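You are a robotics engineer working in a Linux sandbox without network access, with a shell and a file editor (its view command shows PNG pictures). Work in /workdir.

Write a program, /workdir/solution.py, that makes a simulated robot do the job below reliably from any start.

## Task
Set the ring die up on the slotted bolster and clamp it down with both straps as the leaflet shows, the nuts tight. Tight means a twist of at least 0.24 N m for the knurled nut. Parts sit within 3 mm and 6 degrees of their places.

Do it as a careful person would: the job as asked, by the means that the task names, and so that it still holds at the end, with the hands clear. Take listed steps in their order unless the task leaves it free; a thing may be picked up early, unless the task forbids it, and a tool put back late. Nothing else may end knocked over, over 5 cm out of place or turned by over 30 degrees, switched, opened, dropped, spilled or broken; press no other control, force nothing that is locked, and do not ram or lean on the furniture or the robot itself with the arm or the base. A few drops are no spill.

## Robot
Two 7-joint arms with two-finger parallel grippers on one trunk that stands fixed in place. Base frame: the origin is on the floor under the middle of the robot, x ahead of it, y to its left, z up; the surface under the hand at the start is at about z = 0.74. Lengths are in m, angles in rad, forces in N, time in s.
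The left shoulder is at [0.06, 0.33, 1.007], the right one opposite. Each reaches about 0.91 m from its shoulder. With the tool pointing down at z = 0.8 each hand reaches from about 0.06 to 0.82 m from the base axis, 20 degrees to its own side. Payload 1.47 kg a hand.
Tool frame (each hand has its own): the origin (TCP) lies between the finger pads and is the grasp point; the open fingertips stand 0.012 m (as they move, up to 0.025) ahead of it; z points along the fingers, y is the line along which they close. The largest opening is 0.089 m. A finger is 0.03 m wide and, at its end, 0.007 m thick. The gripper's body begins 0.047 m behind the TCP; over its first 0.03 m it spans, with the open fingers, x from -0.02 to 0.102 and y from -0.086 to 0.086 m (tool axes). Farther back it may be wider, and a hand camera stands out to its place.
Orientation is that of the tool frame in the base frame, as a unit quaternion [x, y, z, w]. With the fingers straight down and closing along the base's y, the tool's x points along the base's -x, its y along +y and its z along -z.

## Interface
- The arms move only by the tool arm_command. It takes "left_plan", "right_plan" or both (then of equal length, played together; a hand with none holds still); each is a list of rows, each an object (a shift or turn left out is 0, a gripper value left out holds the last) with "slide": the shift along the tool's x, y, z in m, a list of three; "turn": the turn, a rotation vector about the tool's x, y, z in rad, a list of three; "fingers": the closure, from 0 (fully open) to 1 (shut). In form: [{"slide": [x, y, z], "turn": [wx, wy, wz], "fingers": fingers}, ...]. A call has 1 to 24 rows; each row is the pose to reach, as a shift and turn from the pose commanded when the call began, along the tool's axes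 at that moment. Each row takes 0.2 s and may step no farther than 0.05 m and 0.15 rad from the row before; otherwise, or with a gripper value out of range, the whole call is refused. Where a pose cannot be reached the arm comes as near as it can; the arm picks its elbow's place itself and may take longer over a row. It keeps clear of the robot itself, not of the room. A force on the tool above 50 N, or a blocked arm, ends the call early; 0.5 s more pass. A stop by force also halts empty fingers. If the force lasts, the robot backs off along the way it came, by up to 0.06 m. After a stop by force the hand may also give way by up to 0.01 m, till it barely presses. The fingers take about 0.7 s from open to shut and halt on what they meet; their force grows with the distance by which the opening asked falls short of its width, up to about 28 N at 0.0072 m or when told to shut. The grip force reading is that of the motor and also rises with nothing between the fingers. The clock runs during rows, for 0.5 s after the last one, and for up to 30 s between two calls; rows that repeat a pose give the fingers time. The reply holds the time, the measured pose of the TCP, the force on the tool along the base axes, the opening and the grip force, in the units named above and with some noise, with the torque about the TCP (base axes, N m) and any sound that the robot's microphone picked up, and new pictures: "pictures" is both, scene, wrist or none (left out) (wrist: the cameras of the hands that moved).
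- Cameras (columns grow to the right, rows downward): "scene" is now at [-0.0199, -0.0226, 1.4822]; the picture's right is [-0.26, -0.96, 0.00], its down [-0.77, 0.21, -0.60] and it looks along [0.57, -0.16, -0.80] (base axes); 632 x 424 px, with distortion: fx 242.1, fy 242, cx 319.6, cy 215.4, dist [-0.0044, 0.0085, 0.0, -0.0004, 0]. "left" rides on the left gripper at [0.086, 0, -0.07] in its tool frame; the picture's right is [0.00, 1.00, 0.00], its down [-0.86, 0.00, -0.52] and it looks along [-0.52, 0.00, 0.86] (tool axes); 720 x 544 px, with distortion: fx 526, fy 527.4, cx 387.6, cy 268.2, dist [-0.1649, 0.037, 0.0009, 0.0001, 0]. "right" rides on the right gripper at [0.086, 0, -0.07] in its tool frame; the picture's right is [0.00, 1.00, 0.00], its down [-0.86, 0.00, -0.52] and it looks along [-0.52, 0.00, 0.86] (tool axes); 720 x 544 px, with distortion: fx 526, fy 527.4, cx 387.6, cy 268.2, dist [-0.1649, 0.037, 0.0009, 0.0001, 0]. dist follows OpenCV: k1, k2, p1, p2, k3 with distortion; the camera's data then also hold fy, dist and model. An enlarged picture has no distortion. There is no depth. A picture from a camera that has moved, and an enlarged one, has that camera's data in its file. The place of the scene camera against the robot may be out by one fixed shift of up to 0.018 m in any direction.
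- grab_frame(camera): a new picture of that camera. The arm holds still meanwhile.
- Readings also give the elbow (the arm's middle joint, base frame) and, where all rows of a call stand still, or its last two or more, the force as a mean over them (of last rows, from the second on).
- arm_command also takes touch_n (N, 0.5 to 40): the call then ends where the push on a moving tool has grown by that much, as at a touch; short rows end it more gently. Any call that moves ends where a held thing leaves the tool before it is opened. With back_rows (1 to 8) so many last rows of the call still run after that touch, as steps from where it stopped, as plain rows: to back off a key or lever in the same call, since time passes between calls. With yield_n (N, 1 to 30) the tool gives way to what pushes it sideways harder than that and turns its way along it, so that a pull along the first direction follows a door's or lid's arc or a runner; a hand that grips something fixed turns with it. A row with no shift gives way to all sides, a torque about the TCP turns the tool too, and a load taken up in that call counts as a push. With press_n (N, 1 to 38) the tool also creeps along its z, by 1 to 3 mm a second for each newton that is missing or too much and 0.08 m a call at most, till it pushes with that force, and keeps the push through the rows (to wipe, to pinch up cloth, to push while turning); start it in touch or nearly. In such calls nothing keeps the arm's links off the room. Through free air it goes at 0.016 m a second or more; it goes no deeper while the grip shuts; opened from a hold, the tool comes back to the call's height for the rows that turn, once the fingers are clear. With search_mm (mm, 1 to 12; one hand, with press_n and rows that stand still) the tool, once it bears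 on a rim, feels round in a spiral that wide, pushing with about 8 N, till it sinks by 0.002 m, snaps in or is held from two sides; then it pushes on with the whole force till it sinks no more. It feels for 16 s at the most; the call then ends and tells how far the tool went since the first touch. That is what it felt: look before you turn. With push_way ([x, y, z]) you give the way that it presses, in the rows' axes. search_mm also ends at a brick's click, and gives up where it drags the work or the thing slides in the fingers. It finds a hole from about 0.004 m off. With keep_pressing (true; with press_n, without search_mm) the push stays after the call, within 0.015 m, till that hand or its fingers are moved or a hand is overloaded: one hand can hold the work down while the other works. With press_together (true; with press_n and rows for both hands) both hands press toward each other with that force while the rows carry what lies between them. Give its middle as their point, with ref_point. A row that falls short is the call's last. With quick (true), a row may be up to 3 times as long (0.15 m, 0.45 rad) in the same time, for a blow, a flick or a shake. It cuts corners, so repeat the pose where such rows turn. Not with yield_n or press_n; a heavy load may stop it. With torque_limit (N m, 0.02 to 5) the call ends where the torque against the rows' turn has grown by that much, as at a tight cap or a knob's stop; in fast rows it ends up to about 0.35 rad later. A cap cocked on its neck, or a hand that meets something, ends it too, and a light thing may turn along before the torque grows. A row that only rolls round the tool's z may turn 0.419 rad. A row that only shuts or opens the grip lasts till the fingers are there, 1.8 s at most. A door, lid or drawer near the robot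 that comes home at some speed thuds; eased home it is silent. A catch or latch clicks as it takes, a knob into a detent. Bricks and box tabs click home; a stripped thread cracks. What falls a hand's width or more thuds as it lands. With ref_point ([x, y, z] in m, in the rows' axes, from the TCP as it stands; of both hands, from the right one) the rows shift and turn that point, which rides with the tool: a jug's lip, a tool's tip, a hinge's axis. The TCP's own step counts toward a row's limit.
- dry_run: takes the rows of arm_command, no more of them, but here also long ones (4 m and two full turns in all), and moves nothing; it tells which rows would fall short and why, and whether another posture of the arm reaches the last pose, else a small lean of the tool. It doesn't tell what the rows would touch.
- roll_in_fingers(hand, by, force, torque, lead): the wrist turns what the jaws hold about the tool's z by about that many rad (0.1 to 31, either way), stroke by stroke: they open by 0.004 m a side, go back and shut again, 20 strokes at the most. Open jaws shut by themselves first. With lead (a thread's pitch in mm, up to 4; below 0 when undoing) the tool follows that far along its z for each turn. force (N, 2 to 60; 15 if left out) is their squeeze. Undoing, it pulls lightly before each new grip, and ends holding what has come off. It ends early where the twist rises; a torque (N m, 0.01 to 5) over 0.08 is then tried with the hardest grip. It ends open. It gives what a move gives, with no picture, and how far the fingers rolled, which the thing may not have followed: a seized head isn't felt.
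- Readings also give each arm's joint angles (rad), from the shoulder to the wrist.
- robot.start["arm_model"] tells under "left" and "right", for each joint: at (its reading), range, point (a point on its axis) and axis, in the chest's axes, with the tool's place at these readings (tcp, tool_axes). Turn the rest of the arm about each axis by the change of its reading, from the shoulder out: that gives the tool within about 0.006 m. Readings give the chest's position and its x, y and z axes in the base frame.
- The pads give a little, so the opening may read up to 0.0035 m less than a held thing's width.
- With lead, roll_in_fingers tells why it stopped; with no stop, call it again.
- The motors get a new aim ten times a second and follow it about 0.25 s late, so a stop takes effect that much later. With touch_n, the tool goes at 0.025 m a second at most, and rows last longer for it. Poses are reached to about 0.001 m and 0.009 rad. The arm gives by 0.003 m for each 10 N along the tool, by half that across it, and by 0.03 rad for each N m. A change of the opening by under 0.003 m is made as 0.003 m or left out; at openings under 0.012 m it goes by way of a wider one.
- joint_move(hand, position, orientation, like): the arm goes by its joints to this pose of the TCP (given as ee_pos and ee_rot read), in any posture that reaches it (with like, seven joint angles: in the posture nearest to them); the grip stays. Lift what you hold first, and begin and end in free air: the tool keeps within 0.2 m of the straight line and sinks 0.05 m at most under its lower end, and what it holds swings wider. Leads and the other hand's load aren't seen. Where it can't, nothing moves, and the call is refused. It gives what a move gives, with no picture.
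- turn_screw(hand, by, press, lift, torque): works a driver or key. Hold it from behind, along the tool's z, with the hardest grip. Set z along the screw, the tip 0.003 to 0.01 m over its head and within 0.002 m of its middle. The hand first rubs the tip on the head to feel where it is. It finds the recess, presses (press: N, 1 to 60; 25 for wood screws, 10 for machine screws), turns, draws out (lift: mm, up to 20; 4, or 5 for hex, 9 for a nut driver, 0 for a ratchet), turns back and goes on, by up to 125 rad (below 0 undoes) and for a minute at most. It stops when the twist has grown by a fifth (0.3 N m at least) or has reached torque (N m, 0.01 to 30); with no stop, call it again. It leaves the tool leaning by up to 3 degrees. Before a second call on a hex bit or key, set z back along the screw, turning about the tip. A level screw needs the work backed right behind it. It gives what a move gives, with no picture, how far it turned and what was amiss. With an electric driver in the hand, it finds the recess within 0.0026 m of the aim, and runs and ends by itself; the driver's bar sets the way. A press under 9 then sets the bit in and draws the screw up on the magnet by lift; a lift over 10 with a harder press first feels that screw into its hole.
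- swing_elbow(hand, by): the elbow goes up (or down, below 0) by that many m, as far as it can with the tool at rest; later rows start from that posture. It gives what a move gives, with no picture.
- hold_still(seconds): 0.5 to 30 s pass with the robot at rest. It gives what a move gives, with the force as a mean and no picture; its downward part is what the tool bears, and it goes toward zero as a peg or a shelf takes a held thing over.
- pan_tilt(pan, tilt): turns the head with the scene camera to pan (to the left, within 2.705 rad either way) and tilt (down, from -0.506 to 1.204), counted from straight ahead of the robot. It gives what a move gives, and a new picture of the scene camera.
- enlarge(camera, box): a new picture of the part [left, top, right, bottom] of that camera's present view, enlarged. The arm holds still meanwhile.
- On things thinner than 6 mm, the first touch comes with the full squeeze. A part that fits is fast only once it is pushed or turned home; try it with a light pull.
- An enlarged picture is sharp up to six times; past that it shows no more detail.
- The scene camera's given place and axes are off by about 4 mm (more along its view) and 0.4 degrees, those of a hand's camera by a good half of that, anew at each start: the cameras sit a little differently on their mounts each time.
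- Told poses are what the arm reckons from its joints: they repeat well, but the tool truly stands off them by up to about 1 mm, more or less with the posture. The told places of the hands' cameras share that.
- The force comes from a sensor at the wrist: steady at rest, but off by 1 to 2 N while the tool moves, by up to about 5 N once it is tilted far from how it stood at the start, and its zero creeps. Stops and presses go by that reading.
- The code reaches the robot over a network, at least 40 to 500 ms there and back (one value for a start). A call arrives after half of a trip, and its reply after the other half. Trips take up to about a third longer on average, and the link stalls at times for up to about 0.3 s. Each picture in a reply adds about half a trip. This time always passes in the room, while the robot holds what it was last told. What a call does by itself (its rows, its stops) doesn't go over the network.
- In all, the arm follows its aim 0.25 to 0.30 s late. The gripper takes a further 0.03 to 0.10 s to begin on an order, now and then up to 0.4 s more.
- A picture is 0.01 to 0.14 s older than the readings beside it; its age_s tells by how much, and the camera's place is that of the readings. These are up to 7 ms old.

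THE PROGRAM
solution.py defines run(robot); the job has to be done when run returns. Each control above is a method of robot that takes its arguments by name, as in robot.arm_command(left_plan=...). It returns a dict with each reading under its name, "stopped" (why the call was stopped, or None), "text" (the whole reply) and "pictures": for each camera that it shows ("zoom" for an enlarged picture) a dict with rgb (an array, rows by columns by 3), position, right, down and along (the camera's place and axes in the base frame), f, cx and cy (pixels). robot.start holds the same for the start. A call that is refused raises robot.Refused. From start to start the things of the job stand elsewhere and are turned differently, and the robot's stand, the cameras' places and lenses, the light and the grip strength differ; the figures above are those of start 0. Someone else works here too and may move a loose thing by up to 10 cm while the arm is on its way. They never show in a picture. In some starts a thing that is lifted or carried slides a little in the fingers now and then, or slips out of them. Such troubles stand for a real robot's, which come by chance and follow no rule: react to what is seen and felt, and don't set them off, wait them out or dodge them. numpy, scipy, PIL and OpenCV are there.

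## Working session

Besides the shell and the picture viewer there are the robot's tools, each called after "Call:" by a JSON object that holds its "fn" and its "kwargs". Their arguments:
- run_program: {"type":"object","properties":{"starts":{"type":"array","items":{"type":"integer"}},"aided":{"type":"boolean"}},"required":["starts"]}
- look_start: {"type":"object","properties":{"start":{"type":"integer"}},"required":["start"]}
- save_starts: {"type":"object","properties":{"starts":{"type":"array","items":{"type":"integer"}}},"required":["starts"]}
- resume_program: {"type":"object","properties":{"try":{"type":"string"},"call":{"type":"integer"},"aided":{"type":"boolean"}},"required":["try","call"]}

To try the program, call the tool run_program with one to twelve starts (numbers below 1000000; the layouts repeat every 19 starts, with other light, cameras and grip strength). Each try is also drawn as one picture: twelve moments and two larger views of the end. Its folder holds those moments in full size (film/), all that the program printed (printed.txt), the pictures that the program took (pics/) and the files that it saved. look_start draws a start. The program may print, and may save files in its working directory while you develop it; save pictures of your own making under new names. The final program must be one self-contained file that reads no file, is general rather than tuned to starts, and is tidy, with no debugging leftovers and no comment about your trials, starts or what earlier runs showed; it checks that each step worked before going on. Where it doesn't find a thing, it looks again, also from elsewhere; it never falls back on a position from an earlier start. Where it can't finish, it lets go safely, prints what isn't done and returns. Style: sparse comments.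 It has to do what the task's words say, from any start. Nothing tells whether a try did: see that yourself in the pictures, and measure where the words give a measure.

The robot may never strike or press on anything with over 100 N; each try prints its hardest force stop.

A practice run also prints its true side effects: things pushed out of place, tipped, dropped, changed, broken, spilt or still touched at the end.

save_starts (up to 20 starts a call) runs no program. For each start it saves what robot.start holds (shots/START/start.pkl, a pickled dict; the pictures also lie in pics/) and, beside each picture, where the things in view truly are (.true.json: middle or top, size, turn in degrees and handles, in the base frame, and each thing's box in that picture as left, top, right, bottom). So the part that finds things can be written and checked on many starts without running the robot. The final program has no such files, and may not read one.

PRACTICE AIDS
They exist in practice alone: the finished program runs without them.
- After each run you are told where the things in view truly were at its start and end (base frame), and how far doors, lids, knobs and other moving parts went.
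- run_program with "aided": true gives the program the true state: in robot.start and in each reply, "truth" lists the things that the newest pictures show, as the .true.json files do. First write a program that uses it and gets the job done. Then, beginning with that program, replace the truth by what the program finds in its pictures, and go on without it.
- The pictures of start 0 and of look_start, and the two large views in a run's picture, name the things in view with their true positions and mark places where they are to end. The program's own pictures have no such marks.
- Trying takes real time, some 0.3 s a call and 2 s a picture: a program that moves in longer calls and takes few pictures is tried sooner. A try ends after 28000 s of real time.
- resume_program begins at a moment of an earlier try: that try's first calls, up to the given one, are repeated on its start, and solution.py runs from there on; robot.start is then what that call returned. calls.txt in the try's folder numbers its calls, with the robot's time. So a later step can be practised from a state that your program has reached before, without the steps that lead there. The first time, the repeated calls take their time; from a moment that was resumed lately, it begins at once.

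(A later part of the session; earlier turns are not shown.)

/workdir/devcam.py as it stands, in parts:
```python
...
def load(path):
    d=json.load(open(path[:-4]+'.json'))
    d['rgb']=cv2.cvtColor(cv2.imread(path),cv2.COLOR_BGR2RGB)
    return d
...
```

```bash
cd /workdir && cat src/e_job.py
```

```text
# ---------------------------------------------------------------- grasps

# in mm: the fingertips' height over a thing's foot
TIPS = {'bolt': 45, 'holder': 4, 'die': 20, 'heel': 7, 'strap': 2.5, 'washer': 1.7, 'nut': 4}
SMALL_LEANS = [(0, 0, 0), (0, 0.2, 0), (0, -0.2, 0), (0, 0.35, 0), (0, -0.35, 0), (0.12, 0, 0), (-0.12, 0, 0)]
RIGHTING_LEANS = [(0, -0.56, 0), (0, 1.0, 0), (0, 1.1, 0)]

Grasp = namedtuple('Grasp', 'merit room pose spot width gap')


def pinches(thing, any_way):
    """Where the fingers can close on a thing: frames in it whose y runs across, each with the corners so spanned."""
    kind, blocks, oblong_kind = thing.kind, thing.shape.blocks, SYMMETRY[thing.kind] == PI
    period = (PI / 2 if oblong_kind else PI / 12) if any_way else SYMMETRY[kind] or PI / 12
    first = 0 if thing.upright or oblong_kind else np.arctan2(thing.pose[2, 1], thing.pose[2, 0])
    height = TIPS[kind] * MM if thing.upright or kind == 'bolt' else HEIGHT[kind] / 2
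    found = [(level((0, 0, height), first + turn), blocks[-1][0]) for turn in np.arange(0, 6.2, period)]
    if not thing.upright:
        middle = level((0, 0, HEIGHT[kind] / 2), first)
        found += [(middle @ frame(turn=(turn, 0, 0)), thing.shape.corners) for turn in (PI / 2, -PI / 2)]
        if kind == 'bolt':
            found += [(level((0, 0, 4.5 * MM), turn), blocks[0][0]) for turn in np.arange(4) * PI / 2]
    return found


def stances(thing, any_way):
    """Hand poses that close on a thing: each with the spot it closes on, the width there and what speaks against it."""
    sinks, leans = (0,), SMALL_LEANS if any_way else SMALL_LEANS[:1]
    if not thing.upright:
        sinks, leans = (6 * MM, 2 * MM), SMALL_LEANS[:5] + RIGHTING_LEANS
    floor = thing.shape.bottom(thing.pose)
    for spot, corners in pinches(thing, any_way):
        size, spot = np.ptp(apply(inverse(spot), corners), axis=0), thing.pose @ spot
        width, along = size[1], 0 if abs(spot[2, 0]) < abs(spot[2, 2]) else 2
        if abs(spot[2, 1]) > 0.25:
            continue
        shares = (0, 0.25, -0.25) if any_way and (size[along] > 0.05 or not thing.upright) else (0,)
        for offset, sink, lean in product(size[along] * np.array(shares), sinks, leans):
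            tips = hand_pose(spot[:3, 3] + offset * spot[:3, along], np.arctan2(-spot[0, 1], spot[1, 1]))
            tips = tips @ frame((0.007 * np.sign(lean[1]) * thing.upright, 0, 0), lean) @ frame((0, 0, sink))
            dip = 0.0155 * abs(np.sin(lean[1])) + (width / 2 + 0.012) * abs(lean[0])
            pose = raised(tips, max(floor + 1.7 * MM + dip - tips[2, 3], 0)) @ frame((0, 0, -tip_depth(width)))
            cost = 0.04 * abs(offset) + 6 * MM * (abs(lean[1]) + 4 * abs(lean[0])) + 0.02 * abs(spot[2, 1])
            yield pose, spot, width, cost - 0.3 * sink


def alike(A, B):
    return apart(A, B) < 0.02 and angle(inverse(A) @ B) < 0.3


def can_stand(hold):
    """Whether the hand can lean far enough to set a thing that it holds so on its foot."""
    roll, lean, _ = lean_of(inverse(hold))
    return abs(roll) < 0.3 and -0.6 < lean < 1.15


def choose_grasp(arm, thing, bench, any_way=False, without=None):
    """The best way to take a thing: as its step needs it or, for moving it about, in any way."""
    cloud, clutter = (points[np.linalg.norm(points[:, :2] - thing.middle[:2], axis=1) < 0.2]
                      for points in (bench.cloud(thing, without), bench.clutter()))
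    best = Grasp(-1, -1, None, None, 0, 0)
    for pose, spot, width, cost in stances(thing, any_way):
        if not arm.works_at(pose):
            continue
        cost += 0.3 * MM * abs(arm.wrist(pose) - arm.wrist(arm.aim))
        cost += 3 * MM * sum(alike(pose, other) for other in bench.awkward)
        hold = inverse(pose) @ thing.pose
        rights = not thing.upright and can_stand(hold)
        for gap in np.minimum(width + np.array([12, 8, 5]) * MM, OPEN):
            boxes, slack = hand_boxes(gap), (gap - width) / 2
            room, free = clearance(pose, boxes, cloud), clearance(pose, boxes, clutter)
            merit = min(room, slack) + 0.1 * min(room, 0.01) + 0.5 * min(max(free, -3 * MM) - slack, 0) - cost
            if rights and min(room, free) > 2 * MM:
                merit += 0.012 + min(lowest(inverse(hold), boxes), 0) / 2
            if merit > best.merit:
                best = Grasp(merit, min(room, slack), pose, spot, width, gap)
    return best


def closed_on(tool, grasp, thing):
    """The thing's pose in the tool frame, once the fingers have squared and centred it."""
    spot = inverse(tool) @ grasp.spot
    squared = frame(spot[:3, 3] * (1, 0, 1), np.cross(spot[:3, 1], (0, -1, 0))) @ frame(turn=turn_of(spot))
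    return squared @ inverse(grasp.spot) @ thing.pose


def free_spot(arm, bench):
    """The tool pose that sets the held thing on bare bench: upright, or else so that the next grasp can right it."""
    thing, boxes = arm.thing, hand_boxes(arm.gap + 0.01)
    stands = can_stand(arm.hold)
    rest = np.eye(4) if stands else resting(thing.kind, turn_of(arm.tool @ arm.hold))
    hand = rest @ inverse(arm.hold)
    hands = [raised(hand, max(-lowest(hand, boxes), 0))]
    if not stands:
        hands += [pose for pose, *_ in stances(Thing(thing.kind, rest), True) if can_stand(inverse(pose) @ rest)][:1]
    cloud = np.vstack([bench.cloud(thing), bench.clutter()[::3]])
    room = bench.room(thing)[::6, ::6].ravel()
    places = GRID[::6, ::6].reshape(-1, 2)
    need = np.linalg.norm(apply(rest, thing.shape.corners)[:, :2], axis=1).max() + (0.035 if stands else 0.05)
    cost = np.linalg.norm(places - arm.tool[:2, 3], axis=1) - 10 * np.minimum(room, need)
    for shoulder in (arm.shoulder, SHOULDERS['right']):
        cost += abs(np.linalg.norm(places - shoulder[:2], axis=1) - 0.47) > 0.19
    ways = []
    for index, yaw in product(np.argsort(cost)[:60:2], np.arange(24) * PI / 12):
        poses = [level((*places[index], bench.z), yaw) @ hand for hand in hands]
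        tight = [max(0.012 - clearance(pose, boxes, cloud), 0) if arm.works_at(pose) else 1 for pose in poses]
        turn = abs(arm.wrist(poses[0]) - arm.wrist(arm.aim))
        ways.append((cost[index] + 0.02 * turn + 50 * tight[0] + 20 * sum(tight[1:]), poses[0]))
    return min(ways, key=lambda way: way[0])[1]


# ---------------------------------------------------------------- the job

# what goes where on the bolster, in the leaflet's order: kind, x and the foot's height (mm)
STEPS = [('bolt', SLOT, FLOOR), ('bolt', -SLOT, FLOOR), ('holder', 0, TOP), ('die', 0, TOP),
         ('heel', POCKET, TOP - 3), ('heel', -POCKET, TOP - 3), ('strap', SLOT, 46), ('strap', -SLOT, 46),
         ('washer', SLOT, 58), ('washer', -SLOT, 58), ('nut', SLOT, 66), ('nut', -SLOT, 66)]
GUIDE = {'die': 'holder', 'strap': 'bolt', 'washer': 'bolt', 'nut': 'bolt'}
# in mm over its seat: where a thing meets the rim of its place, and where it may stop (the nut on its thread)
ENTRY = {'bolt': 20, 'holder': 12, 'die': 18, 'heel': 3, 'strap': 34, 'washer': 22, 'nut': 14}
SHORT = {'bolt': 1.5, 'holder': 2, 'die': 1.5, 'heel': 1.5, 'strap': 3, 'washer': 3.5, 'nut': 10.5}
PITCH, THREAD, BOLT_PLAY = 1.5 * MM, 9 * MM, 0.7 * MM
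TORQUE, SWING = 0.37, 2.4
PARKED = {'left': hand_pose((0.25, 0.5, HIGH), -PI / 2), 'right': hand_pose((0.42, -0.42, HIGH), PI / 2)}
STATIONS = [hand_pose((0.52, y, HIGH), side * PI / 2) for y, side in ((-0.42, 1), (-0.12, 1), (-0.02, -1), (-0.25, -1))]
MORE_STATIONS = [hand_pose((x, y, 1.04), heading) for x, y, heading in (
    (0.42, -0.4, -PI / 2), (0.55, -0.45, 0), (0.55, -0.2, 0), (0.5, 0, 0), (0.42, 0.12, PI / 2), (0.38, -0.15, PI / 2))]


class Job:
    def __init__(self, robot):
        self.right, self.left = Arm(robot, 'right'), Arm(robot, 'left')
        self.bench = Bench()
        self.done = {}  # the steps that are done, each with its thing

    # ------------------------------------------------------------ moving and looking

    def travel(self, arm, goal, gap=None):
        """Up, across and down to the goal, clear of all that stands on the bench."""
        bench = self.bench
        arm.unwind()
        cloud, boxes = np.vstack([bench.cloud(arm.thing), bench.clutter()[::3]]), arm.boxes(gap)
        floor = bench.z + HEIGHT['bolt'] * ('bolt' in bench.missing())
        height = min(arm.aim[2, 3] + 0.03, goal[2, 3])
        for pose in [arm.aim] + arm.route(arm.aim, goal, 0.012):
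            height += lift_needed(raised(pose, height - pose[2, 3]), boxes, cloud, floor, 12 * MM)
        goal = raised(goal, lift_needed(goal, boxes, cloud, bench.z, 10 * MM))
        ends = [raised(pose, max(height - pose[2, 3], 0)) for pose in (arm.aim, goal)]
        arm.go(*(arm.within(pose) for pose in (*ends, goal)), gap=gap)

    def hover(self, arm, pose, rise, back, gap=None):
        """Go to where the camera sees the spot of that tool pose almost straight on."""
        above = pose @ frame((0, 0, -rise))
        aside = above @ frame((-back, 0, 0))
        self.travel(arm, aside if arm.reaches(aside) else above, gap)

    def look(self, arm, wanted=None):
        view = arm.look()
        if arm.thing is not None:
            arm.thing.pose = arm.tool @ arm.hold
        self.bench.review(view, arm.thing, wanted)
        return view

    def look_from(self, poses):
        for pose in poses:
            if self.right.reaches(self.right.within(pose)):
                self.travel(self.right, pose, OPEN)
                yield self.look(self.right)

    def round_about(self, place, rise):
        """Poses from which the right hand's camera sees a place from four sides."""
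        heading = yaw_of(self.right.aim)
        return [hand_pose(place + (0, 0, rise), heading + turn) @ frame((rise / 2 - 0.05, 0, 0))
                for turn in (0, PI / 2, -PI / 2, PI)]

    def find(self, kind):
        """Look round till all things of a kind are known: first where one was lost, then all over the bench."""
        bench, views = self.bench, []
        if kind not in bench.missing():
            return
        places = [np.append(thing.middle[:2], bench.z) for thing in bench.lost if thing.kind == kind]
        for view in self.look_from((self.round_about(places[-1], 0.2) if places else []) + STATIONS + MORE_STATIONS):
            views.append(view)
            if kind in bench.missing() and len(views) > 1:
                bench.track_down(kind, views)
            if kind not in bench.missing():
                return
        bench.adopt(bench.doubtful, 0.35)

    def survey(self):
        bench, views = self.bench, []
        for pose in STATIONS + MORE_STATIONS:
            self.travel(self.right, pose, OPEN)
            views.append(self.right.look())
            if len(views) >= len(STATIONS):
                bench.take_in(views)
                if bench.all('bolster'):
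                    return views
        raise Trouble('the bolster was not found')

    def gauge(self, views):
        """Find the camera's seat on the right hand by sight, and the bolster's height by touch."""
        arm, bench, bolster = self.right, self.bench, self.bench.bolster
        views = [view for view in views if view.shows(apply(bolster.pose, bolster.shape.corners)).mean() > 0.5]
        for turn in (0, PI, PI / 2, -PI / 2):
            pose = hand_pose(apply(bolster.pose, (0, 0, 0.14)), yaw_of(bolster.pose) + turn) @ frame((-0.02, 0, 0))
            if arm.reaches(pose) and sum(view.eye[2] < 1.05 for view in views) < 2:
                self.travel(arm, pose)
                views.append(arm.look())
        _, bolster.pose, support = calibrate(views, bolster.pose, 0.01, 0.01)
        if support < 0.5:
            raise Trouble('the bolster was not made out')
        gap = 0.02
        spot = hand_pose(apply(bolster.pose, (0, -0.035, TOP * MM + tip_depth(gap))), yaw_of(arm.aim))
        self.travel(arm, raised(spot, 0.03), gap)
        arm.go(raised(spot, 8 * MM))
        if not arm.feel(raised(spot, -7 * MM), 3, 0.004):
            raise Trouble('the bolster was not felt')
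        bench.z = arm.tool[2, 3] - tip_depth(arm.gap) - TOP * MM
        arm.go(raised(spot, 0.03))
        for thing in bench.things:
            thing.pose[2, 3] = bench.z
        mount, bolster.pose, support = calibrate(views, bolster.pose, 0.01, 0.2 * MM)
        log('cal', bolster.pose[:3, 3] * 1e3, support, mount[:3, 3] * 1e3, turn_of(mount) * 1e3)  #dev
        if support < 0.5:
            raise Trouble('the bolster is not as high as it was felt')
        arm.mount, arm.gauged = mount, True

    def gauge_left(self):
        arm, bolster = self.left, self.bench.bolster
        place = bolster.pose[:3, 3] + (0, 0, 0.17)
        self.travel(arm, hand_pose(place - 0.08 * unit(place - arm.shoulder) * (1, 1, 0), PI / 2))
        mount, _, support = calibrate([arm.look()], bolster.pose, 0.3 * MM, 0.3 * MM)
        log('cal left', support, mount[:3, 3] * 1e3, turn_of(mount) * 1e3)  #dev
        if support > 0.4:
            arm.mount, arm.gauged = mount, True

    # ------------------------------------------------------------ taking things

    def pick(self, arm, thing, any_way=False):
        """Look at a thing from close by till the best grasp stays the same, and take it so."""
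        tried = []
        try:
            while (grasp := choose_grasp(arm, thing, self.bench, any_way)).room >= 0:
                tried.append(grasp.pose)
                if len(tried) > 3 or (len(tried) > 1 and alike(*tried[-2:])):
                    return self.seize(arm, thing, grasp)
                self.hover(arm, grasp.pose, 0.07, 0.035, grasp.gap)
                self.look(arm, thing)
                if thing not in self.bench.things:
                    tried.clear()
                    raise Trouble(f'the {thing.kind} is not where it was')
            raise Trouble(f'there is no room for the fingers at the {thing.kind}')
        except Trouble:
            self.bench.awkward += tried[-1:]
            raise

    def seize(self, arm, thing, grasp):
        self.travel(arm, grasp.pose @ frame((0, 0, -0.065)), grasp.gap)
        if arm.feel(grasp.pose, 6, 0.02) and np.linalg.norm((arm.tool - grasp.pose)[:3, 3]) > 2 * MM:
            raise Trouble(f'the fingers met something at the {thing.kind}')
        arm.grip(0)
        log('grip', thing.kind, 'room', grasp.room * 1e3, 'gap', arm.gap * 1e3, 'lean', lean_of(grasp.pose) * 10, arm.wrist(grasp.pose))  #dev
        if not -5 * MM < arm.gap - grasp.width < 2.5 * MM:
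            raise Trouble(f'the {thing.kind} is not between the fingers')
        arm.thing, arm.hold, arm.width = thing, closed_on(arm.tool, grasp, thing), arm.gap

    def in_hand(self, arm, view, hold, allowed):
        """How the picture shows the held thing in the tool frame, which must be near the given hold."""
        kind = arm.thing.kind
        spread = (3 * MM, 0.5 * MM, 0, 0, 0, 0.1 if kind == 'bolt' else 0.002)
        seen, support, _ = fit([view], arm.thing.shape, arm.tool @ hold, spread, 2 * MM, axes=arm.tool)
< truncated lines 275-296 >
...d, thing.shape.corners)
            if clearance(goal, arm.boxes(arm.gap + 0.01), bench.cloud(thing)) > 5 * MM and bench.ground_at(foot).min() > 0:
                break
            goal = free_spot(arm, bench)
        self.travel(arm, raised(goal, 0.04))
        arm.feel(raised(goal, -8 * MM), 4, 0.01)
        log('put down', (arm.tool - goal)[:3, 3] * 1e3, 'lean', lean_of(goal) * 10, arm.wrist(goal))  #dev
        if not arm.holds():
            raise Trouble(f'the {thing.kind} has slipped out')
        self.release(arm)
        thing.pose = bench.settled(thing.kind, thing.pose, 0.03)
        self.look(arm, thing)

    def relay(self, thing):
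        """Move a thing to a free spot with whichever hand takes it best; False where neither can."""
        ways = [(choose_grasp(arm, thing, self.bench, True), arm) for arm in (self.right, self.left)]
        grasp, arm = max(ways, key=lambda way: way[0].merit - 1.5 * MM * (way[1] is self.left))
        log('relay', thing.kind, arm.hand, grasp.room * 1e3)  #dev
        if grasp.room < 1 * MM:
            return False
        if arm is self.left:
            self.travel(self.right, PARKED['right'])
            if not arm.gauged:
                self.gauge_left()
        self.pick(arm, thing, True)
        self.put_down(arm)
        if arm is self.left:
            self.travel(arm, PARKED['left'])
        return True

    def fetch(self, kind):
        """Take a loose thing of that kind in the right hand, moving it or its neighbours first where need be."""
        bench, arm = self.bench, self.right
        for _ in range(5):
            things = [thing for thing in bench.all(kind) if thing.loose]
            if not things:
                raise Trouble(f'no {kind} was found')
            thing = max(things, key=lambda thing: 1 if bench.astray(thing) else choose_grasp(arm, thing, bench).merit)
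            if not bench.astray(thing) and choose_grasp(arm, thing, bench).room > 2 * MM:
                return self.pick(arm, thing)
            if not (self.relay(thing) or any(self.relay(other) for other in self.in_the_way(thing))):
                break
            self.find(kind)
        raise Trouble(f'the {kind} cannot be taken')

    def in_the_way(self, thing):
        """The loose things near that one, first those whose going helps most."""
        near = [other for other in self.bench.things
                if other.loose and other is not thing and apart(other.pose, thing.pose) < 0.12]
        return sorted(near, key=lambda other: -max(choose_grasp(arm, thing, self.bench, True, other).merit
                                                   for arm in (self.right, self.left)))

    # ------------------------------------------------------------ setting things in

    def seat(self, step):
        kind, x, z = step
        return self.bench.bolster.pose @ frame(np.array([x, LINE, z]) * MM)

    def goal(self, arm, seat):
        """The tool pose that puts the held thing on that seat, with the least turn of the wrist."""
        period = SYMMETRY[arm.thing.kind]
        turns = np.arange(0, 2 * PI - 0.01, period) if period else yaw_of(arm.hold) + np.arange(4) * PI / 2
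        poses = [seat @ level((0, 0, 0), turn) @ inverse(arm.hold) for turn in turns]
        boards = self.bench.cloud(*self.bench.things)
        return min(poses, key=lambda pose: abs(arm.wrist(pose) - arm.wrist(arm.aim)) + 10 * (not arm.reaches(pose))
                   + 3 * (abs(arm.wrist(pose)) > 2.3) + 5 * (clearance(pose, arm.boxes(), boards) < 0.02))

    def locate(self, view, step):
        """The seat's pose as this picture has it: on the bolster, or on the part that guides the thing."""
        bench, bolster = self.bench, self.bench.bolster
        spread = (2 * MM, 2 * MM, 0.3 * MM, 0, 0, 0.005)
        seen, support, _ = fit([view], bolster.shape, bolster.pose, spread, 2 * MM, bench.bodies(bolster))
        if support < 0.5:
            self.right.gauged = bool(self.done)
            raise Trouble('the bolster is not where it was')
        bolster.pose = sighted(view, seen, 'bolster', bench.z)
        seat = self.seat(step)
        for guide in [guide for guide in bench.all(GUIDE.get(step[0])) if apart(guide.pose, seat) < 0.01]:
            seen, support, _ = fit([view], guide.shape, guide.pose, spread, 2 * MM, bench.bodies(guide))
            seen = sighted(view, seen, guide.kind, guide.pose[2, 3])
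            log(' guide', apply(inverse(bolster.pose), seen[:3, 3]) * 1e3, support)  #dev
            if support > 0.45 and apart(seen, seat) < 2.5 * MM:
                guide.pose[:2, 3] = seat[:2, 3] = seen[:2, 3]
        return seat

    def insert(self, arm, step):
        """Carry the held thing to its place, a bolt to the mouth of its slot, and let it down there."""
        kind, _, z = step
        entry = ENTRY[kind] * MM
        to_mouth = frame((0, (MOUTH - LINE) * MM * (kind == 'bolt'), 0))
        seen = self.in_hand(arm, arm.look(), arm.hold, 2.5 * MM)
        self.hover(arm, self.goal(arm, self.seat(step) @ to_mouth), max(entry + 0.03, 0.095 - z * MM), 0.045)
        view = self.look(arm)
        self.in_hand(arm, view, seen, 1.2 * MM)
        seat = self.locate(view, step)
        goal = self.goal(arm, seat @ to_mouth)
        arm.go(raised(goal, arm.aim[2, 3] - goal[2, 3]), raised(goal, entry + 5 * MM))
        self.lower(arm, goal, kind)
        return seat

    def lower(self, arm, goal, kind):
        """Down to the goal; where the thing lands on the rim, try the likeliest spot that is still untried."""
        entry, allowed = ENTRY[kind] * MM, SHORT[kind] * MM
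        spots = np.mgrid[-24:25, -24:25].reshape(2, -1).T * 0.1 * MM
        odds = np.exp(-0.5 * (np.linalg.norm(spots, axis=1) / (0.8 * MM)) ** 2)
        aim, lag, first = goal, np.zeros(2), []
        for _ in range(4 if kind == 'die' else 10):
            if kind != 'die' or self.wring(arm, raised(aim, entry)):
                arm.feel(raised(aim, -3 * MM), 4.5, 0.008, first)
            if allowed < (arm.tool - goal)[2, 3] < entry - 5 * MM:
                log(' rub', (arm.tool - goal)[:3, 3] * 1e3, arm.reading('force'))  #dev
                arm.feel(raised(aim, -3 * MM), 9, 0.008)
            *tried, rest = (arm.tool - goal)[:3, 3]
            log(' down', (arm.tool - goal)[:3, 3] * 1e3, (aim - goal)[:2, 3] * 1e3, arm.reading('force'), arm.gap * 1e3)  #dev
            if rest < allowed and arm.holds():
                return
            if not arm.holds() or rest < entry - 5 * MM:
                break
            odds *= 1 - 0.9 * np.exp(-(np.linalg.norm(spots - tried, axis=1) / (0.45 * MM)) ** 4)
            lag += 0.5 * ((arm.tool - aim)[:2, 3] - lag)
            aim = shifted(goal, (*spots[odds.argmax()] - lag, 0))
            if kind == 'die':
                arm.go(raised(arm.tool, 6 * MM), raised(aim, entry + 4 * MM))
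            else:
                first = [raised(arm.aim, 3 * MM)] + [raised(aim, rest + up * MM) for up in (4, 4, 2.5, 1, 0, -1, -2, -3)]
        raise Trouble(f'the {kind} did not go in')

    def wring(self, arm, rim):
        """Set the die lightly on its bore and twist it to and fro till it sinks; a harder push would cant it."""
        arm.play([raised(rim, up * MM) for up in (2, 1, 0, -1, -2, -2.6, -2.6)])
        for turn, push in ((0.4, 3.5), (-0.4, 4), (0.4, 4.5), (-0.4, 5), (0.4, 5)):
            log(' wring', (arm.tool - rim)[:3, 3] * 1e3, arm.reading('force'))  #dev
            if not 0.9 * MM < (rim - arm.tool)[2, 3] < 3.2 * MM:
                break
            end = raised(rim, -push * MM) @ level((0, 0, 0), turn)
            arm.play(arm.route(arm.aim, end, 0.03) + [end])
        return (rim - arm.tool)[2, 3] > 3.2 * MM

    def slide(self, arm, seat):
        """Draw the held bolt along its slot to the end."""
        along = seat[:3, 1]
        for _ in range(4):
            rest = (seat - arm.tool @ arm.hold)[:3, 3] @ along
            if rest < 0.8 * MM:
                break
            arm.go(shifted(raised(arm.tool, 0.4 * MM), -MM * along))
            arm.feel(shifted(arm.aim, (rest + 4 * MM) * along), 6, 0.015)
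            log(' slid', (inverse(seat) @ arm.tool @ arm.hold)[:3, 3] * 1e3, arm.reading('force'))  #dev

    def tighten(self, arm, seat):
        """Run the nut down its thread, stroke by stroke round the bolt's axis, till it is tight."""
        top = shifted(arm.tool, (*(seat - arm.tool @ arm.hold)[:2, 3], 0))[:3, 3]
        needed = 2 * PI * np.clip((arm.tool @ arm.hold - seat)[2, 3] + BOLT_PLAY, 0, THREAD) / PITCH
        gap, turned, slowly = arm.width + 0.012, 0.0, False
        # Gripped along the slot, the nut draws the bolt back to the slot's end.
        along_slot = wrap(arm.bearing(top) - yaw_of(seat) + SWING - PI / 2, PI) + PI / 2 - SWING

        def pose(wrist):
            return hand_pose(top - (0, 0, PITCH * min(turned, needed) / (2 * PI)), arm.bearing(top) - wrist)

        for stroke in range(18):
            start = arm.wrist(arm.tool)
            slowly |= turned > needed - 3.2
            if stroke:
                fresh = along_slot if slowly else -SWING
                arm.grip(gap)
                arm.roll(pose(start), fresh - start, 0.4, gap)
                arm.grip(0)
                start = fresh
            if not arm.holds():
                break
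            if slowly:
                arm.roll(pose(start), SWING - start, 0.12, 0, torque_limit=TORQUE)
            else:
                arm.roll(raised(pose(start), -BOLT_PLAY), min(SWING - start, needed - 3 - turned), 0.4, 0,
                         torque_limit=TORQUE / 2)
            turned += arm.wrist(arm.tool) - start
            log(' stroke', turned, needed, slowly, arm.stopped_by('torque'), arm.reading('force'), arm.gap * 1e3)  #dev
            if slowly and arm.stopped_by('torque'):
                arm.roll(arm.aim, 0.3, 0.02, 0, torque_limit=TORQUE)
                log(' again', arm.stopped_by('torque'), arm.reading('moment'))  #dev
                if arm.stopped_by('torque'):
                    return
            slowly |= arm.stopped_by('torque') and stroke > 0
        raise Trouble('the nut did not come tight')

    def sits(self, views, thing, seat):
        """Whether the pictures show the thing on its seat; it takes two to tell its height and tilt."""
        free = len(views) > 1
        spread = (3 * MM, 3 * MM, 3 * MM * free, 0.02 * free, 0.02 * free, 0.1 * bool(SYMMETRY[thing.kind]))
        seen, support, _ = fit(views, thing.shape, seat, spread, 3 * MM, self.bench.bodies(thing))
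        off = inverse(seat) @ seen
        log(' sits', thing.kind, off[:3, 3] * 1e3, np.degrees(turn_of(off)), support)  #dev
        return support > 0.45 and np.linalg.norm(off[:3, 3]) < (2.9 if free else 2.3) * MM and angle(off) < 0.09

    def begun(self, step):
        """A bolt that is in its slot already, or a nut that is on its thread."""
        for thing in self.bench.all(step[0]):
            x, y, z = (inverse(self.seat(step)) @ thing.pose)[:3, 3] / MM
            if thing.kind in ('bolt', 'nut') and thing.loose and thing.upright and \
                    abs(x) < 4 and -60 < y < 4 and -5 < z < 12:
                return thing

    def set_up(self, step):
        arm, kind = self.right, step[0]
        if not arm.gauged:
            self.gauge(self.survey())
        self.find(kind)
        if thing := self.begun(step):
            self.pick(arm, thing)
            seat = self.seat(step)
        else:
            self.fetch(kind)
            seat = self.insert(arm, step)
        if kind == 'bolt':
            self.slide(arm, seat)
        if kind == 'nut':
            self.tighten(arm, seat)
        thing, seat = self.release(arm), self.seat(step)
        thing.seated = True
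        views = [self.look(arm)]
        more = self.look_from(self.round_about(seat[:3, 3], 0.12)[1:])
        while not self.sits(views, thing, seat):
            if (view := next(more, None)) is None:
                self.bench.forget(thing)
                raise Trouble(f'the {kind} does not sit right')
            views.append(view)
        thing.pose, self.done[step] = seat, thing

    # ------------------------------------------------------------ the whole

    def recover(self):
        """Get both hands empty and clear after a step that went wrong."""
        for arm in (self.left, self.right):
            if arm.holds():
                arm.feel(raised(arm.aim, 0.045), 15, 0.025)
            if arm.holds() and not arm.stopped_by('force'):
                self.put_down(arm)
            elif arm.thing is not None or arm.tool[2, 3] < self.bench.z + 0.2:
                if arm.thing is not None:
                    thing, arm.thing = arm.thing, None
                    pose = arm.tool @ arm.hold
                    way = (thing.pose - pose)[:3, 3]
                    thing.pose = shifted(pose, unit(way) * min(np.linalg.norm(way), 0.05))
                    self.bench.forget(thing)
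                arm.play([arm.tool], min(arm.gap + 0.012, OPEN) if arm.pinches() else None)
                arm.play(arm.route(arm.aim, arm.within(arm.aim @ frame((0, 0, -0.07)))))
            if arm is self.left and apart(arm.tool, PARKED['left']) > 0.02:
                self.travel(arm, PARKED['left'])

    def persist(self, action, *details):
        for attempt in range(8):
            try:
                if attempt:
                    self.recover()
                return action(*details)
            except Trouble as trouble:
                log('TROUBLE', trouble)  #dev
                last = trouble
        raise last

    def inspect(self):
        """Look the finished set-up over, and strike what has shifted from the steps that are done."""
        views = list(self.look_from(self.round_about(self.bench.bolster.pose[:3, 3], 0.2)[:3]))
        for step, thing in list(self.done.items()):
            if thing.kind in ('die', 'strap', 'nut') and not self.sits(views, thing, self.seat(step)):
                del self.done[step]

    def work(self):
        self.left.jump(PARKED['left'])
        self.right.jump(STATIONS[0])
        self.finish()  #dev

    def finish(self):  #dev
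        for step in STEPS:
            if step in self.done: continue  #dev
            checkpoint(self, STEPS.index(step))  #dev
            self.persist(self.set_up, step)
        self.persist(self.inspect)
        log('DONE' if len(self.done) == 12 else 'DONE BUT SHIFTED')  #dev

    def leave(self):
        self.recover()
        self.travel(self.right, PARKED['right'])


def run(robot):
    job = Job(robot)
    for action in (job.work, lambda: job.persist(job.leave)):
        try:
            action()
        except Trouble as trouble:
            print(f'Stopped: {trouble}.')
    undone = [f'{"right" if x > 0 else "left"} {kind}' if x else kind
              for kind, x, z in STEPS if (kind, x, z) not in job.done]
    print('Not done: ' + ', '.join(undone) + '.' if undone else 'The die is set up and clamped.')
```

```bash
cd /workdir && sed -n 236,305p src/e_job.py; cat src/z_dev.py; cat dropall.py; cat kin.py; cat lg.sh tr.sh
```

```text
        log('cal left', support, mount[:3, 3] * 1e3, turn_of(mount) * 1e3)  #dev
        if support > 0.4:
            arm.mount, arm.gauged = mount, True

    # ------------------------------------------------------------ taking things

    def pick(self, arm, thing, any_way=False):
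        """Look at a thing from close by till the best grasp stays the same, and take it so."""
        tried = []
        try:
            while (grasp := choose_grasp(arm, thing, self.bench, any_way)).room >= 0:
                tried.append(grasp.pose)
                if len(tried) > 3 or (len(tried) > 1 and alike(*tried[-2:])):
                    return self.seize(arm, thing, grasp)
                self.hover(arm, grasp.pose, 0.07, 0.035, grasp.gap)
                self.look(arm, thing)
                if thing not in self.bench.things:
                    tried.clear()
                    raise Trouble(f'the {thing.kind} is not where it was')
            raise Trouble(f'there is no room for the fingers at the {thing.kind}')
        except Trouble:
            self.bench.awkward += tried[-1:]
            raise

    def seize(self, arm, thing, grasp):
        self.travel(arm, grasp.pose @ frame((0, 0, -0.065)), grasp.gap)
        if arm.feel(grasp.pose, 6, 0.02) and np.linalg.norm((arm.tool - grasp.pose)[:3, 3]) > 2 * MM:
            raise Trouble(f'the fingers met something at the {thing.kind}')
        arm.grip(0)
        log('grip', thing.kind, 'room', grasp.room * 1e3, 'gap', arm.gap * 1e3, 'lean', lean_of(grasp.pose) * 10, arm.wrist(grasp.pose))  #dev
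        if not -5 * MM < arm.gap - grasp.width < 2.5 * MM:
            raise Trouble(f'the {thing.kind} is not between the fingers')
        arm.thing, arm.hold, arm.width = thing, closed_on(arm.tool, grasp, thing), arm.gap

    def in_hand(self, arm, view, hold, allowed):
        """How the picture shows the held thing in the tool frame, which must be near the given hold."""
        kind = arm.thing.kind
        spread = (3 * MM, 0.5 * MM, 0, 0, 0, 0.1 if kind == 'bolt' else 0.002)
        seen, support, _ = fit([view], arm.thing.shape, arm.tool @ hold, spread, 2 * MM, axes=arm.tool)
        seen = inverse(arm.tool) @ seen
        log(' in hand', (seen - hold)[:2, 3] * 1e3, turn_of(seen @ inverse(hold))[2] * 1e3, support, arm.gap * 1e3)  #dev
        if not arm.holds() or support < 0.4 or np.linalg.norm((seen - hold)[:3, 3]) > allowed:
            raise Trouble(f'the {kind} is not held as it should be')
        if kind == 'bolt':
            arm.hold[:3, :3] = seen[:3, :3]
        return seen

    def release(self, arm):
        thing, arm.thing = arm.thing, None
        thing.pose, thing.views = arm.tool @ arm.hold, []
        arm.play([arm.tool], min(arm.gap + 0.01, OPEN))
        arm.go(arm.aim @ frame((0, 0, -0.07)))
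        return thing

    def put_down(self, arm):
        bench, thing = self.bench, arm.thing
        goal = free_spot(arm, bench)
        for _ in range(3):
            self.hover(arm, goal, 0.07, 0.035)
            self.look(arm)
            foot = apply(goal @ arm.hold, thing.shape.corners)
            if clearance(goal, arm.boxes(arm.gap + 0.01), bench.cloud(thing)) > 5 * MM and bench.ground_at(foot).min() > 0:
                break
            goal = free_spot(arm, bench)
        self.travel(arm, raised(goal, 0.04))
        arm.feel(raised(goal, -8 * MM), 4, 0.01)
        log('put down', (arm.tool - goal)[:3, 3] * 1e3, 'lean', lean_of(goal) * 10, arm.wrist(goal))  #dev
        if not arm.holds():
            raise Trouble(f'the {thing.kind} has slipped out')
        self.release(arm)


import json, pickle, io, sys, time as _time, traceback as _tb
np.set_printoptions(suppress=True, linewidth=200)
_calls = [0, 0]
_log = []
_RESUME = None
def log(*items):
    out = ' '.join(str(np.round(np.asarray(i, float), 1)) if isinstance(i, (np.ndarray, list)) else '%.2f' % i if isinstance(i, (float, np.floating)) else str(i) for i in items)
    _log.append(f'{_calls[0]} p{_calls[1]} {out}')
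    try:
        open('log.txt', 'w').write('\n'.join(_log) + '\n')
    except OSError:
        pass
    if out.startswith(('DONE',)):
        print(_log[-1][:110])
_trace = []
_armed, _job, _dropped, _DROP, _SEED, _rng = [False], [None], set(), {}, 0, None
_insert = Job.insert
def _hooked(self, arm, step):
    _job[0] = self
    _armed[0] = step not in _dropped and _rng.random() < _DROP.get(step[0], 0)
    _dropped.add(step)
    try:
        return _insert(self, arm, step)
    finally:
        _armed[0] = False
Job.insert = _hooked
class _Robot:
    def __init__(self, robot):
        self._r, self.start, self.Refused = robot, robot.start, robot.Refused
    def __getattr__(self, name):
        f = getattr(self._r, name)
        def g(*a, **k):
            _calls[0] += 1
            drop = _armed[0] and name == 'arm_command' and 'pictures' not in k
            if drop:
                _armed[0] = False
                rows = k['right_plan']
                at = int(_rng.integers(2, len(rows)))
                rows[at]['fingers'] = max(0, 1 - (_job[0].right.gap + 0.012) / OPEN)
                k['right_plan'] = rows[:at + 2]
                log('DROP', _job[0].right.thing.kind, at, len(rows))
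            r = f(*a, **k)
            if drop:
                r['stopped'] = 'the held thing left the tool'
            if r.get('pictures') and 'truth' in r:
                open('truth.txt', 'a').write(json.dumps([_calls[1] + 1, [[t['name'], t['centre'], t['yaw'], t['tilt']] for t in r['truth'] if 'centre' in t and 'yaw' in t and 'tilt' in t]]) + '\n')
            _calls[1] += len(r.get('pictures') or {})
            h = k.get('hand') or ('left' if 'left_plan' in k else 'right')
            if h + '_ee_pos' in r:
                opts = {n: v for n, v in k.items() if not n.endswith('plan') and n not in ('position', 'orientation', 'like', 'hand')}
                _trace.append(f"{_calls[0]} p{_calls[1]} t={r['time']:.0f} {name} {h} {opts} pos={np.round(np.array(r[h + '_ee_pos']) * 1e3, 1)} rot={np.round(r[h + '_ee_rot'], 3)} F={r[h + '_force']} M={r[h + '_moment']} q={np.round(r[h + '_joint angles'], 2)} gap={r[h + '_finger_gap'] * 1e3:.1f} grip={r[h + '_finger_force']} {r['stopped'] or ''} {[(n, r[n]) for n in r if 'sound' in n or 'heard' in n]}")
                open('trace.txt', 'w').write('\n'.join(_trace) + '\n')
            return r
        return g
class _P(pickle.Pickler):
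    def persistent_id(self, o):
        if isinstance(o, _Robot): return ('robot',)
        if isinstance(o, type) and globals().get(o.__name__) is o and o.__module__ == __name__: return ('class', o.__name__)
        if isinstance(o, Shape):
            for k, s in SHAPES.items():
                if s is o: return ('shape', k)
        if isinstance(o, dict) and 'pictures' in o and 'text' in o: return ('reply',)
def _load(path, robot):
    class U(pickle.Unpickler):
        def persistent_load(self, pid):
            return robot if pid[0] == 'robot' else robot.start if pid[0] == 'reply' else globals()[pid[1]] if pid[0] == 'class' else SHAPES[pid[1]]
    return U(open(path, 'rb')).load()
def checkpoint(job, tag):
    import gzip
    b = io.BytesIO(); _P(b).dump((job, tag, list(_calls)))
    open(f'state_{_calls[0]}.pkl', 'wb').write(b.getvalue())
_run = run
def run(robot):
    t = _time.time()
    r = _Robot(robot)
    globals()['_rng'] = np.random.default_rng([_SEED, int(abs(sum(robot.start['right_ee_pos'])) * 1e4)])
    try:
        if _RESUME:
            job, tag, calls = _load(_RESUME, r)
            _calls[:] = calls
            _experiment(job, tag) if '_experiment' in globals() else job.finish()
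        else:
            _run(r)
    except Exception:
        log('CRASH', _tb.format_exc())
        print(_tb.format_exc()[-400:])
    log('real time', _time.time() - t, 'cpu', _time.process_time())
_DROP = {'bolt': 0.8, 'holder': 0.5, 'die': 1, 'heel': 0.7, 'strap': 0.5, 'washer': 0.5, 'nut': 0.5}
_SEED = 2
import pickle, re, numpy as np
from scipy.spatial.transform import Rotation as Rot
M=pickle.load(open('/workdir/shots/0/start.pkl','rb'))['arm_model']
def fk(q,hand='right'):
    m=M[hand]; T=np.eye(4); pts=[]
    for a,p,ax,x in zip(m['at'],m['point'],m['axis'],q):
        pts.append((T@np.r_[p,1])[:3]+(0,0,1.007))
        S=np.eye(4); S[:3,:3]=Rot.from_rotvec(np.array(ax)/np.linalg.norm(ax)*(x-a)).as_matrix(); S[:3,3]=p-S[:3,:3]@p; T=T@S
    E=np.eye(4); E[:3,:3]=np.array(m['tool_axes']).T; E[:3,3]=m['tcp']
    E=T@E; E[2,3]+=1.007
    return E,np.array(pts)
def swivel(q,hand='right'):
    E,P=fk(q,hand); s,e,w=P[0],P[3],P[4]
    u=(w-s)/np.linalg.norm(w-s); up=np.array([0,0,1.])-u*u[2]; up/=np.linalg.norm(up)
    return np.arctan2((e-s)@np.cross(up,u),(e-s)@up)
def rows(run):
    for l in open(f'/workdir/runs/{run}/trace.txt'):
        m=re.search(r'q=\[([^\]]*)\]',l)
        if m: yield int(l.split()[0]),l.split()[4],np.array(m.group(1).split(),float),l
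#!/bin/bash
# lg.sh RUN : the interesting lines of a log
grep -v -E "^[0-9]+ p[0-9]+ (see| in hand| stroke| guide| slid| again|cal)" runs/$1/log.txt | grep -v -E " down \[[^]]*\] \[0. 0.\]" | grep -v -E "grip .*lean \[ ?-?0\. +-?0\. +-?0\. ?\]" | sed -e 's/the right arm //; s/  */ /g' | cut -c1-${2:-110}
#!/bin/bash
# tr.sh RUN FROM TO : short trace
awk -v a=$2 -v b=$3 '$1>=a && $1<=b' runs/$1/trace.txt | sed -e "s/arm_command //; s/M=\[[^]]*\]//; s/rot=\[[^]]*\]//; s/grip=[0-9.]*//; s/t=[0-9]* //; s/{'pictures': 'wrist'}/pic/; s/{}//; s/\[\]//; s/; the commanded.*//; s/(right hand)//; s/  */ /g" | cut -c1-${4:-175}
```

```bash
cd /workdir && cat devlib.py pp.py plotq.py; ls runs | tail -40
```

```text
import glob, json, os, sys, re
import numpy as np, cv2
def source():
    return ''.join(open(f).read() for f in sorted(glob.glob('/workdir/src/*.py')))
exec(compile(source(),'sol','exec'))
NAMES={'die holder':'holder','ring die':'die','tee bolt':'bolt','heel block':'heel','clamp strap':'strap','thick washer':'washer','knurled nut':'nut','slotted bolster':'bolster'}
def loadpic(path):
    d=json.load(open(path[:-4]+'.json'))
    d['rgb']=cv2.cvtColor(cv2.imread(path),cv2.COLOR_BGR2RGB)
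    return d
a_=np.arcsin(0.5173)
CAM=np.eye(4); CAM[:3,:3]=np.array([[0,1,0],[-np.cos(a_),0,-np.sin(a_)],[-np.sin(a_),0,np.cos(a_)]]).T; CAM[:3,3]=(0.0858,0,-0.0707)
def loadview(path,gap=0.089,mount=np.eye(4)):
    d=loadpic(path)
    T=frame(d['position']); T[:3,:3]=np.array([d['right'],d['down'],d['along']]).T
    v=View(d,T@inverse(CAM),gap,mount); v.rgb=d['rgb']; return v
def rundir(s):
    return [d for d in sorted(glob.glob(f'/workdir/runs/00[567]_start{s}'))][0]
def survey(s):
    d=rundir(s)
    views=[loadview(f) for f in sorted(glob.glob(d+'/pics/*_right.png'))[1:]]
    truth=json.load(open(d+'/truth.json'))
    parts=[]
    for t in truth:
        if t['name'] in NAMES:
            parts.append((NAMES[t['name']],level((*t['centre'][:2],0.74),np.radians(t['yaw']))))
    return views,parts,truth
def draw(im,view,shape,pose,col=(0,255,0),k=1,covers=()):
    P,_=shape.seen_from(apply(inverse(pose),view.eye)); W=apply(pose,P)
    for u in view.project(W[view.shows(W,covers)]):
        cv2.circle(im,tuple(((u+0.5)*k*8-4).astype(int)),6,col,-1,cv2.LINE_AA,3)
    return im
class _Fake: start=None
def state(run, call=None):
    fs=sorted(glob.glob(f'/workdir/runs/{run}/state_*.pkl'),key=lambda f:int(re.findall(r'(\d+)\.pkl',f)[0]))
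    if call is not None: fs=[f for f in fs if int(re.findall(r'(\d+)\.pkl',f)[0])<=call]
    return _load(fs[-1],_Fake)[0]
def picfiles(run):
    return [f for f in sorted(glob.glob(f'/workdir/runs/{run}/pics/*.png'), key=lambda f: int(os.path.basename(f).split('_')[0])) if not os.path.basename(f).startswith('000')]
def traceline(run,p):
    for l in open(f'/workdir/runs/{run}/trace.txt'):
        if l.split()[1]==f'p{p}': return l
def runview(run,p,job=None,path=None):
    l=traceline(run,p)
    job=job or state(run,int(l.split()[0]))
    g=lambda k:np.array(re.findall(k+r'=\[([^\]]*)\]',l)[0].split(),float)
    path=path or picfiles(run)[p-1]
    arm=job.left if path.endswith('left.png') else job.right
    gap=float(re.findall(r'gap=([\d.]+)',l)[0])*MM
    v=loadview(path,gap,arm.mount); v.tool[:3,3]=g('pos')*MM
    return v
"""pp.py RUN out cols scale [crop x0,y0,x1,y1] p1 p2 ... : montage of the p-th pictures of a run"""
import sys, glob, os
from PIL import Image, ImageDraw
run, out, cols, scale = sys.argv[1], sys.argv[2], int(sys.argv[3]), float(sys.argv[4])
rest = sys.argv[5:]
crop = None
if ',' in rest[0]: crop = tuple(map(int, rest[0].split(','))); rest = rest[1:]
files = [f for f in sorted(glob.glob(f'runs/{run}/pics/*.png'), key=lambda f: int(os.path.basename(f).split('_')[0])) if not os.path.basename(f).startswith('000')]
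ims = []
for p in rest:
    im = Image.open(files[int(p) - 1 if int(p) > 0 else int(p)]).convert('RGB')
    if crop: im = im.crop(crop)
    im = im.resize((int(im.width * scale), int(im.height * scale)), Image.LANCZOS)
    ImageDraw.Draw(im).text((4, 4), f'p{p}', fill=(255, 0, 0))
    ims.append(im)
w, h = ims[0].size
M = Image.new('RGB', (w * cols, h * ((len(ims) + cols - 1) // cols)))
for i, im in enumerate(ims): M.paste(im, (i % cols * w, i // cols * h))
M.save(out)
import sys; sys.path.insert(0,'/workdir')
from kin import *
import cv2
ims=[]
for run in sys.argv[1:]:
    R=[r for r in rows(run) if r[1]=='right']
    c=np.array([r[0] for r in R]); Q=np.array([r[2] for r in R])
    im=np.full((210,1400,3),255,np.uint8)
    X=lambda c:(c/660*1380+10)
    for v in range(-3,4): cv2.line(im,(0,105-v*32),(1400,105-v*32),(220,220,220) if v else (150,150,150),1)
    for k in range(0,660,50): cv2.putText(im,str(k),(int(X(k)),205),0,0.35,(0,0,0))
    for n,(name,y,col,w) in enumerate([('swivel',[swivel(q) for q in Q],(0,0,0),2),('q1',Q[:,0],(255,0,0),1),('q2',Q[:,1],(0,160,0),1),('q3',Q[:,2],(0,0,255),1),('q6',Q[:,5],(0,180,220),1),('lean',[np.arccos(min(1,-fk(q)[0][2,2])) for q in Q],(255,0,255),1)]):
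        cv2.polylines(im,[np.c_[X(c),105-32*np.array(y)].astype(np.int32)],False,col,w,cv2.LINE_AA)
        cv2.putText(im,name,(1000+60*n,12),0,0.45,col)
    cv2.putText(im,run,(5,12),0,0.45,(0,0,0)); ims.append(im)
cv2.imwrite('/workdir/dbg/a.png',np.vstack(ims))
013_start1
014_start1
015_start1
016_start1
017_start1
018_start0
018_start3
018_start4
018_start5
019_start4
020_start10
020_start11
020_start12
020_start13
020_start14
020_start15
020_start18
020_start2
020_start6
020_start7
020_start8
020_start9
021_start4
022_start4
023_start0
023_start1
023_start16
023_start17
023_start3
023_start6
024_start0
025_start0
026_start0
026_start10
026_start13
026_start17
026_start18
026_start2
026_start3
026_start9
```

```bash
cd /workdir && export OMP_NUM_THREADS=1 OPENBLAS_NUM_THREADS=1 && grep -n -E "p(8[89]|9[0-9]|10[0-2]) " runs/026_start10/log.txt | grep -v stroke | cut -c1-130 | head -30; python3 - <<'E'
import json
for l in open('/workdir/runs/026_start10/truth.txt'):
    p,t=json.loads(l)
    if 88<=p<=99: print(p,[(x[1],x[2],x[3]) for x in t if 'nut' in x[0]])
E
```

```text
171:364 p88  sits nut [-0.8  1.   0. ] [0. 0. 0.] 0.82
172:366 p89 see nut [-1.1 -1.7  0. ]  0.79
173:369 p89 grip nut room 0.75 gap 33.60 lean [0. 0. 0.] -0.78
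174:370 p90  in hand [-1.1  0.2] 0.01 0.58 33.60
175:371 p90 DROP nut 9 10
176:371 p90 TROUBLE the right arm the held thing left the tool
177:371 p90 lost nut [508.3  35.4 783.1]
178:375 p91 found nut [504.7  41.8 748.8] [ 0.  0. 10.] 0.68
179:377 p92 see nut [-0.2 -1.5  0. ]  0.76
180:380 p92 grip nut room 6.00 gap 34.00 lean [0. 0. 0.] -0.92
181:381 p93  in hand [-1.   0.5] 0.10 0.60 34.00
182:383 p94  in hand [ 0.5 -0.5] -0.00 0.54 33.60
183:383 p94  guide [-71.9   9.5   8. ] 0.76
184:385 p94  down [0.2 0.6 0.3] [0. 0.] [0.  0.8 0.3] 33.60
203:471 p94 TROUBLE the nut did not come tight
204:477 p95 put down [ 1.2  0.1 -0.7] lean [ 0.  0. -0.] 2.31
205:480 p96 see nut [-0.9 -2.7  0. ]  0.67
206:482 p97 see nut [0.6 1.4 0. ]  0.67
207:485 p97 grip nut room 6.00 gap 34.00 lean [0. 0. 0.] 2.28
208:486 p98  in hand [-1.5  0. ] -0.13 0.58 34.00
209:488 p99  in hand [0.1 0.1] -0.19 0.63 34.00
210:488 p99  guide [-71.9   9.5   8. ] 0.72
211:490 p99  down [0.3 0.6 0.2] [0. 0.] [0.  0.3 0.3] 34.00
230:576 p99 TROUBLE the nut did not come tight
231:578 p99 TROUBLE the right arm stopped in row 6 (right hand): the held thing left the tool; the commanded pose is now the measu
232:578 p99 lost nut [565.3   2.3 829.6]
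233:582 p100 found nut [590.4  37.8 748.8] [ 0.  0. 10.] 0.91
234:584 p101 see nut [0.  0.4 0. ]  0.86
235:587 p101 grip nut room 6.00 gap 33.10 lean [0. 0. 0.] 2.28
236:588 p102  in hand [ 0.1 -0.2] 0.56 0.80 33.10
88 [([0.508, 0.035, 0.749], 91.0, 180), ([0.499, -0.181, 0.815], 41.0, 0)]
89 [([0.508, 0.035, 0.749], 91.0, 180)]
90 [([0.508, 0.035, 0.749], 91.0, 180)]
91 [([0.504, 0.039, 0.749], 95.0, 180), ([0.499, -0.181, 0.815], 41.0, 0)]
92 [([0.504, 0.039, 0.749], 95.0, 180)]
93 [([0.505, 0.04, 0.749], 95.0, 180)]
94 [([0.475, -0.077, 0.858], 67.0, 180), ([0.499, -0.181, 0.815], 41.0, 0)]
95 [([0.615, -0.015, 0.819], -45.0, 180)]
96 [([0.607, -0.048, 0.749], -45.0, 180)]
97 [([0.607, -0.048, 0.749], -45.0, 180)]
98 [([0.607, -0.047, 0.749], -45.0, 180)]
99 [([0.475, 0.002, 0.859], -2.0, 180)]
```

```bash
cd /workdir && python3 - <<'E'
import json,glob
last=None
for l in open('/workdir/runs/026_start10/truth.txt'):
    p,t=json.loads(l)
    for x in t:
        if 'nut' in x[0] and x[1][1]>-0.1 and (x[1],x[3])!=last and p<103:
            last=(x[1],x[3]); print(p,x)
for s in range(19):
    for d in sorted(glob.glob(f'/workdir/runs/00[567]_start{s}'))[:1]:
        T=json.load(open(d+'/truth.json'))
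        print(s,[(t['name'],t.get('tilt'),t['centre'][2]) for t in T if t.get('tilt',0) not in (0,None) and abs(t.get('tilt',0))>1])
E
ls shots | head -30
```

```text
1 ['knurled nut', [0.512, 0.083, 0.749], -89.0, 0]
84 ['knurled nut', [0.508, 0.035, 0.749], 91.0, 180]
91 ['knurled nut', [0.504, 0.039, 0.749], 95.0, 180]
93 ['knurled nut', [0.505, 0.04, 0.749], 95.0, 180]
94 ['knurled nut', [0.475, -0.077, 0.858], 67.0, 180]
95 ['knurled nut', [0.615, -0.015, 0.819], -45.0, 180]
96 ['knurled nut', [0.607, -0.048, 0.749], -45.0, 180]
98 ['knurled nut', [0.607, -0.047, 0.749], -45.0, 180]
99 ['knurled nut', [0.475, 0.002, 0.859], -2.0, 180]
100 ['knurled nut', [0.59, 0.038, 0.749], 134.0, 0]
102 ['knurled nut', [0.591, 0.038, 0.749], 133.0, 0]
0 []
1 []
2 []
3 []
4 []
5 []
6 []
7 []
8 []
9 []
10 []
11 []
12 []
13 []
14 []
15 []
16 []
17 []
18 []
0
1
10
11
12
13
14
15
16
17
18
2
3
4
5
6
7
8
9
```

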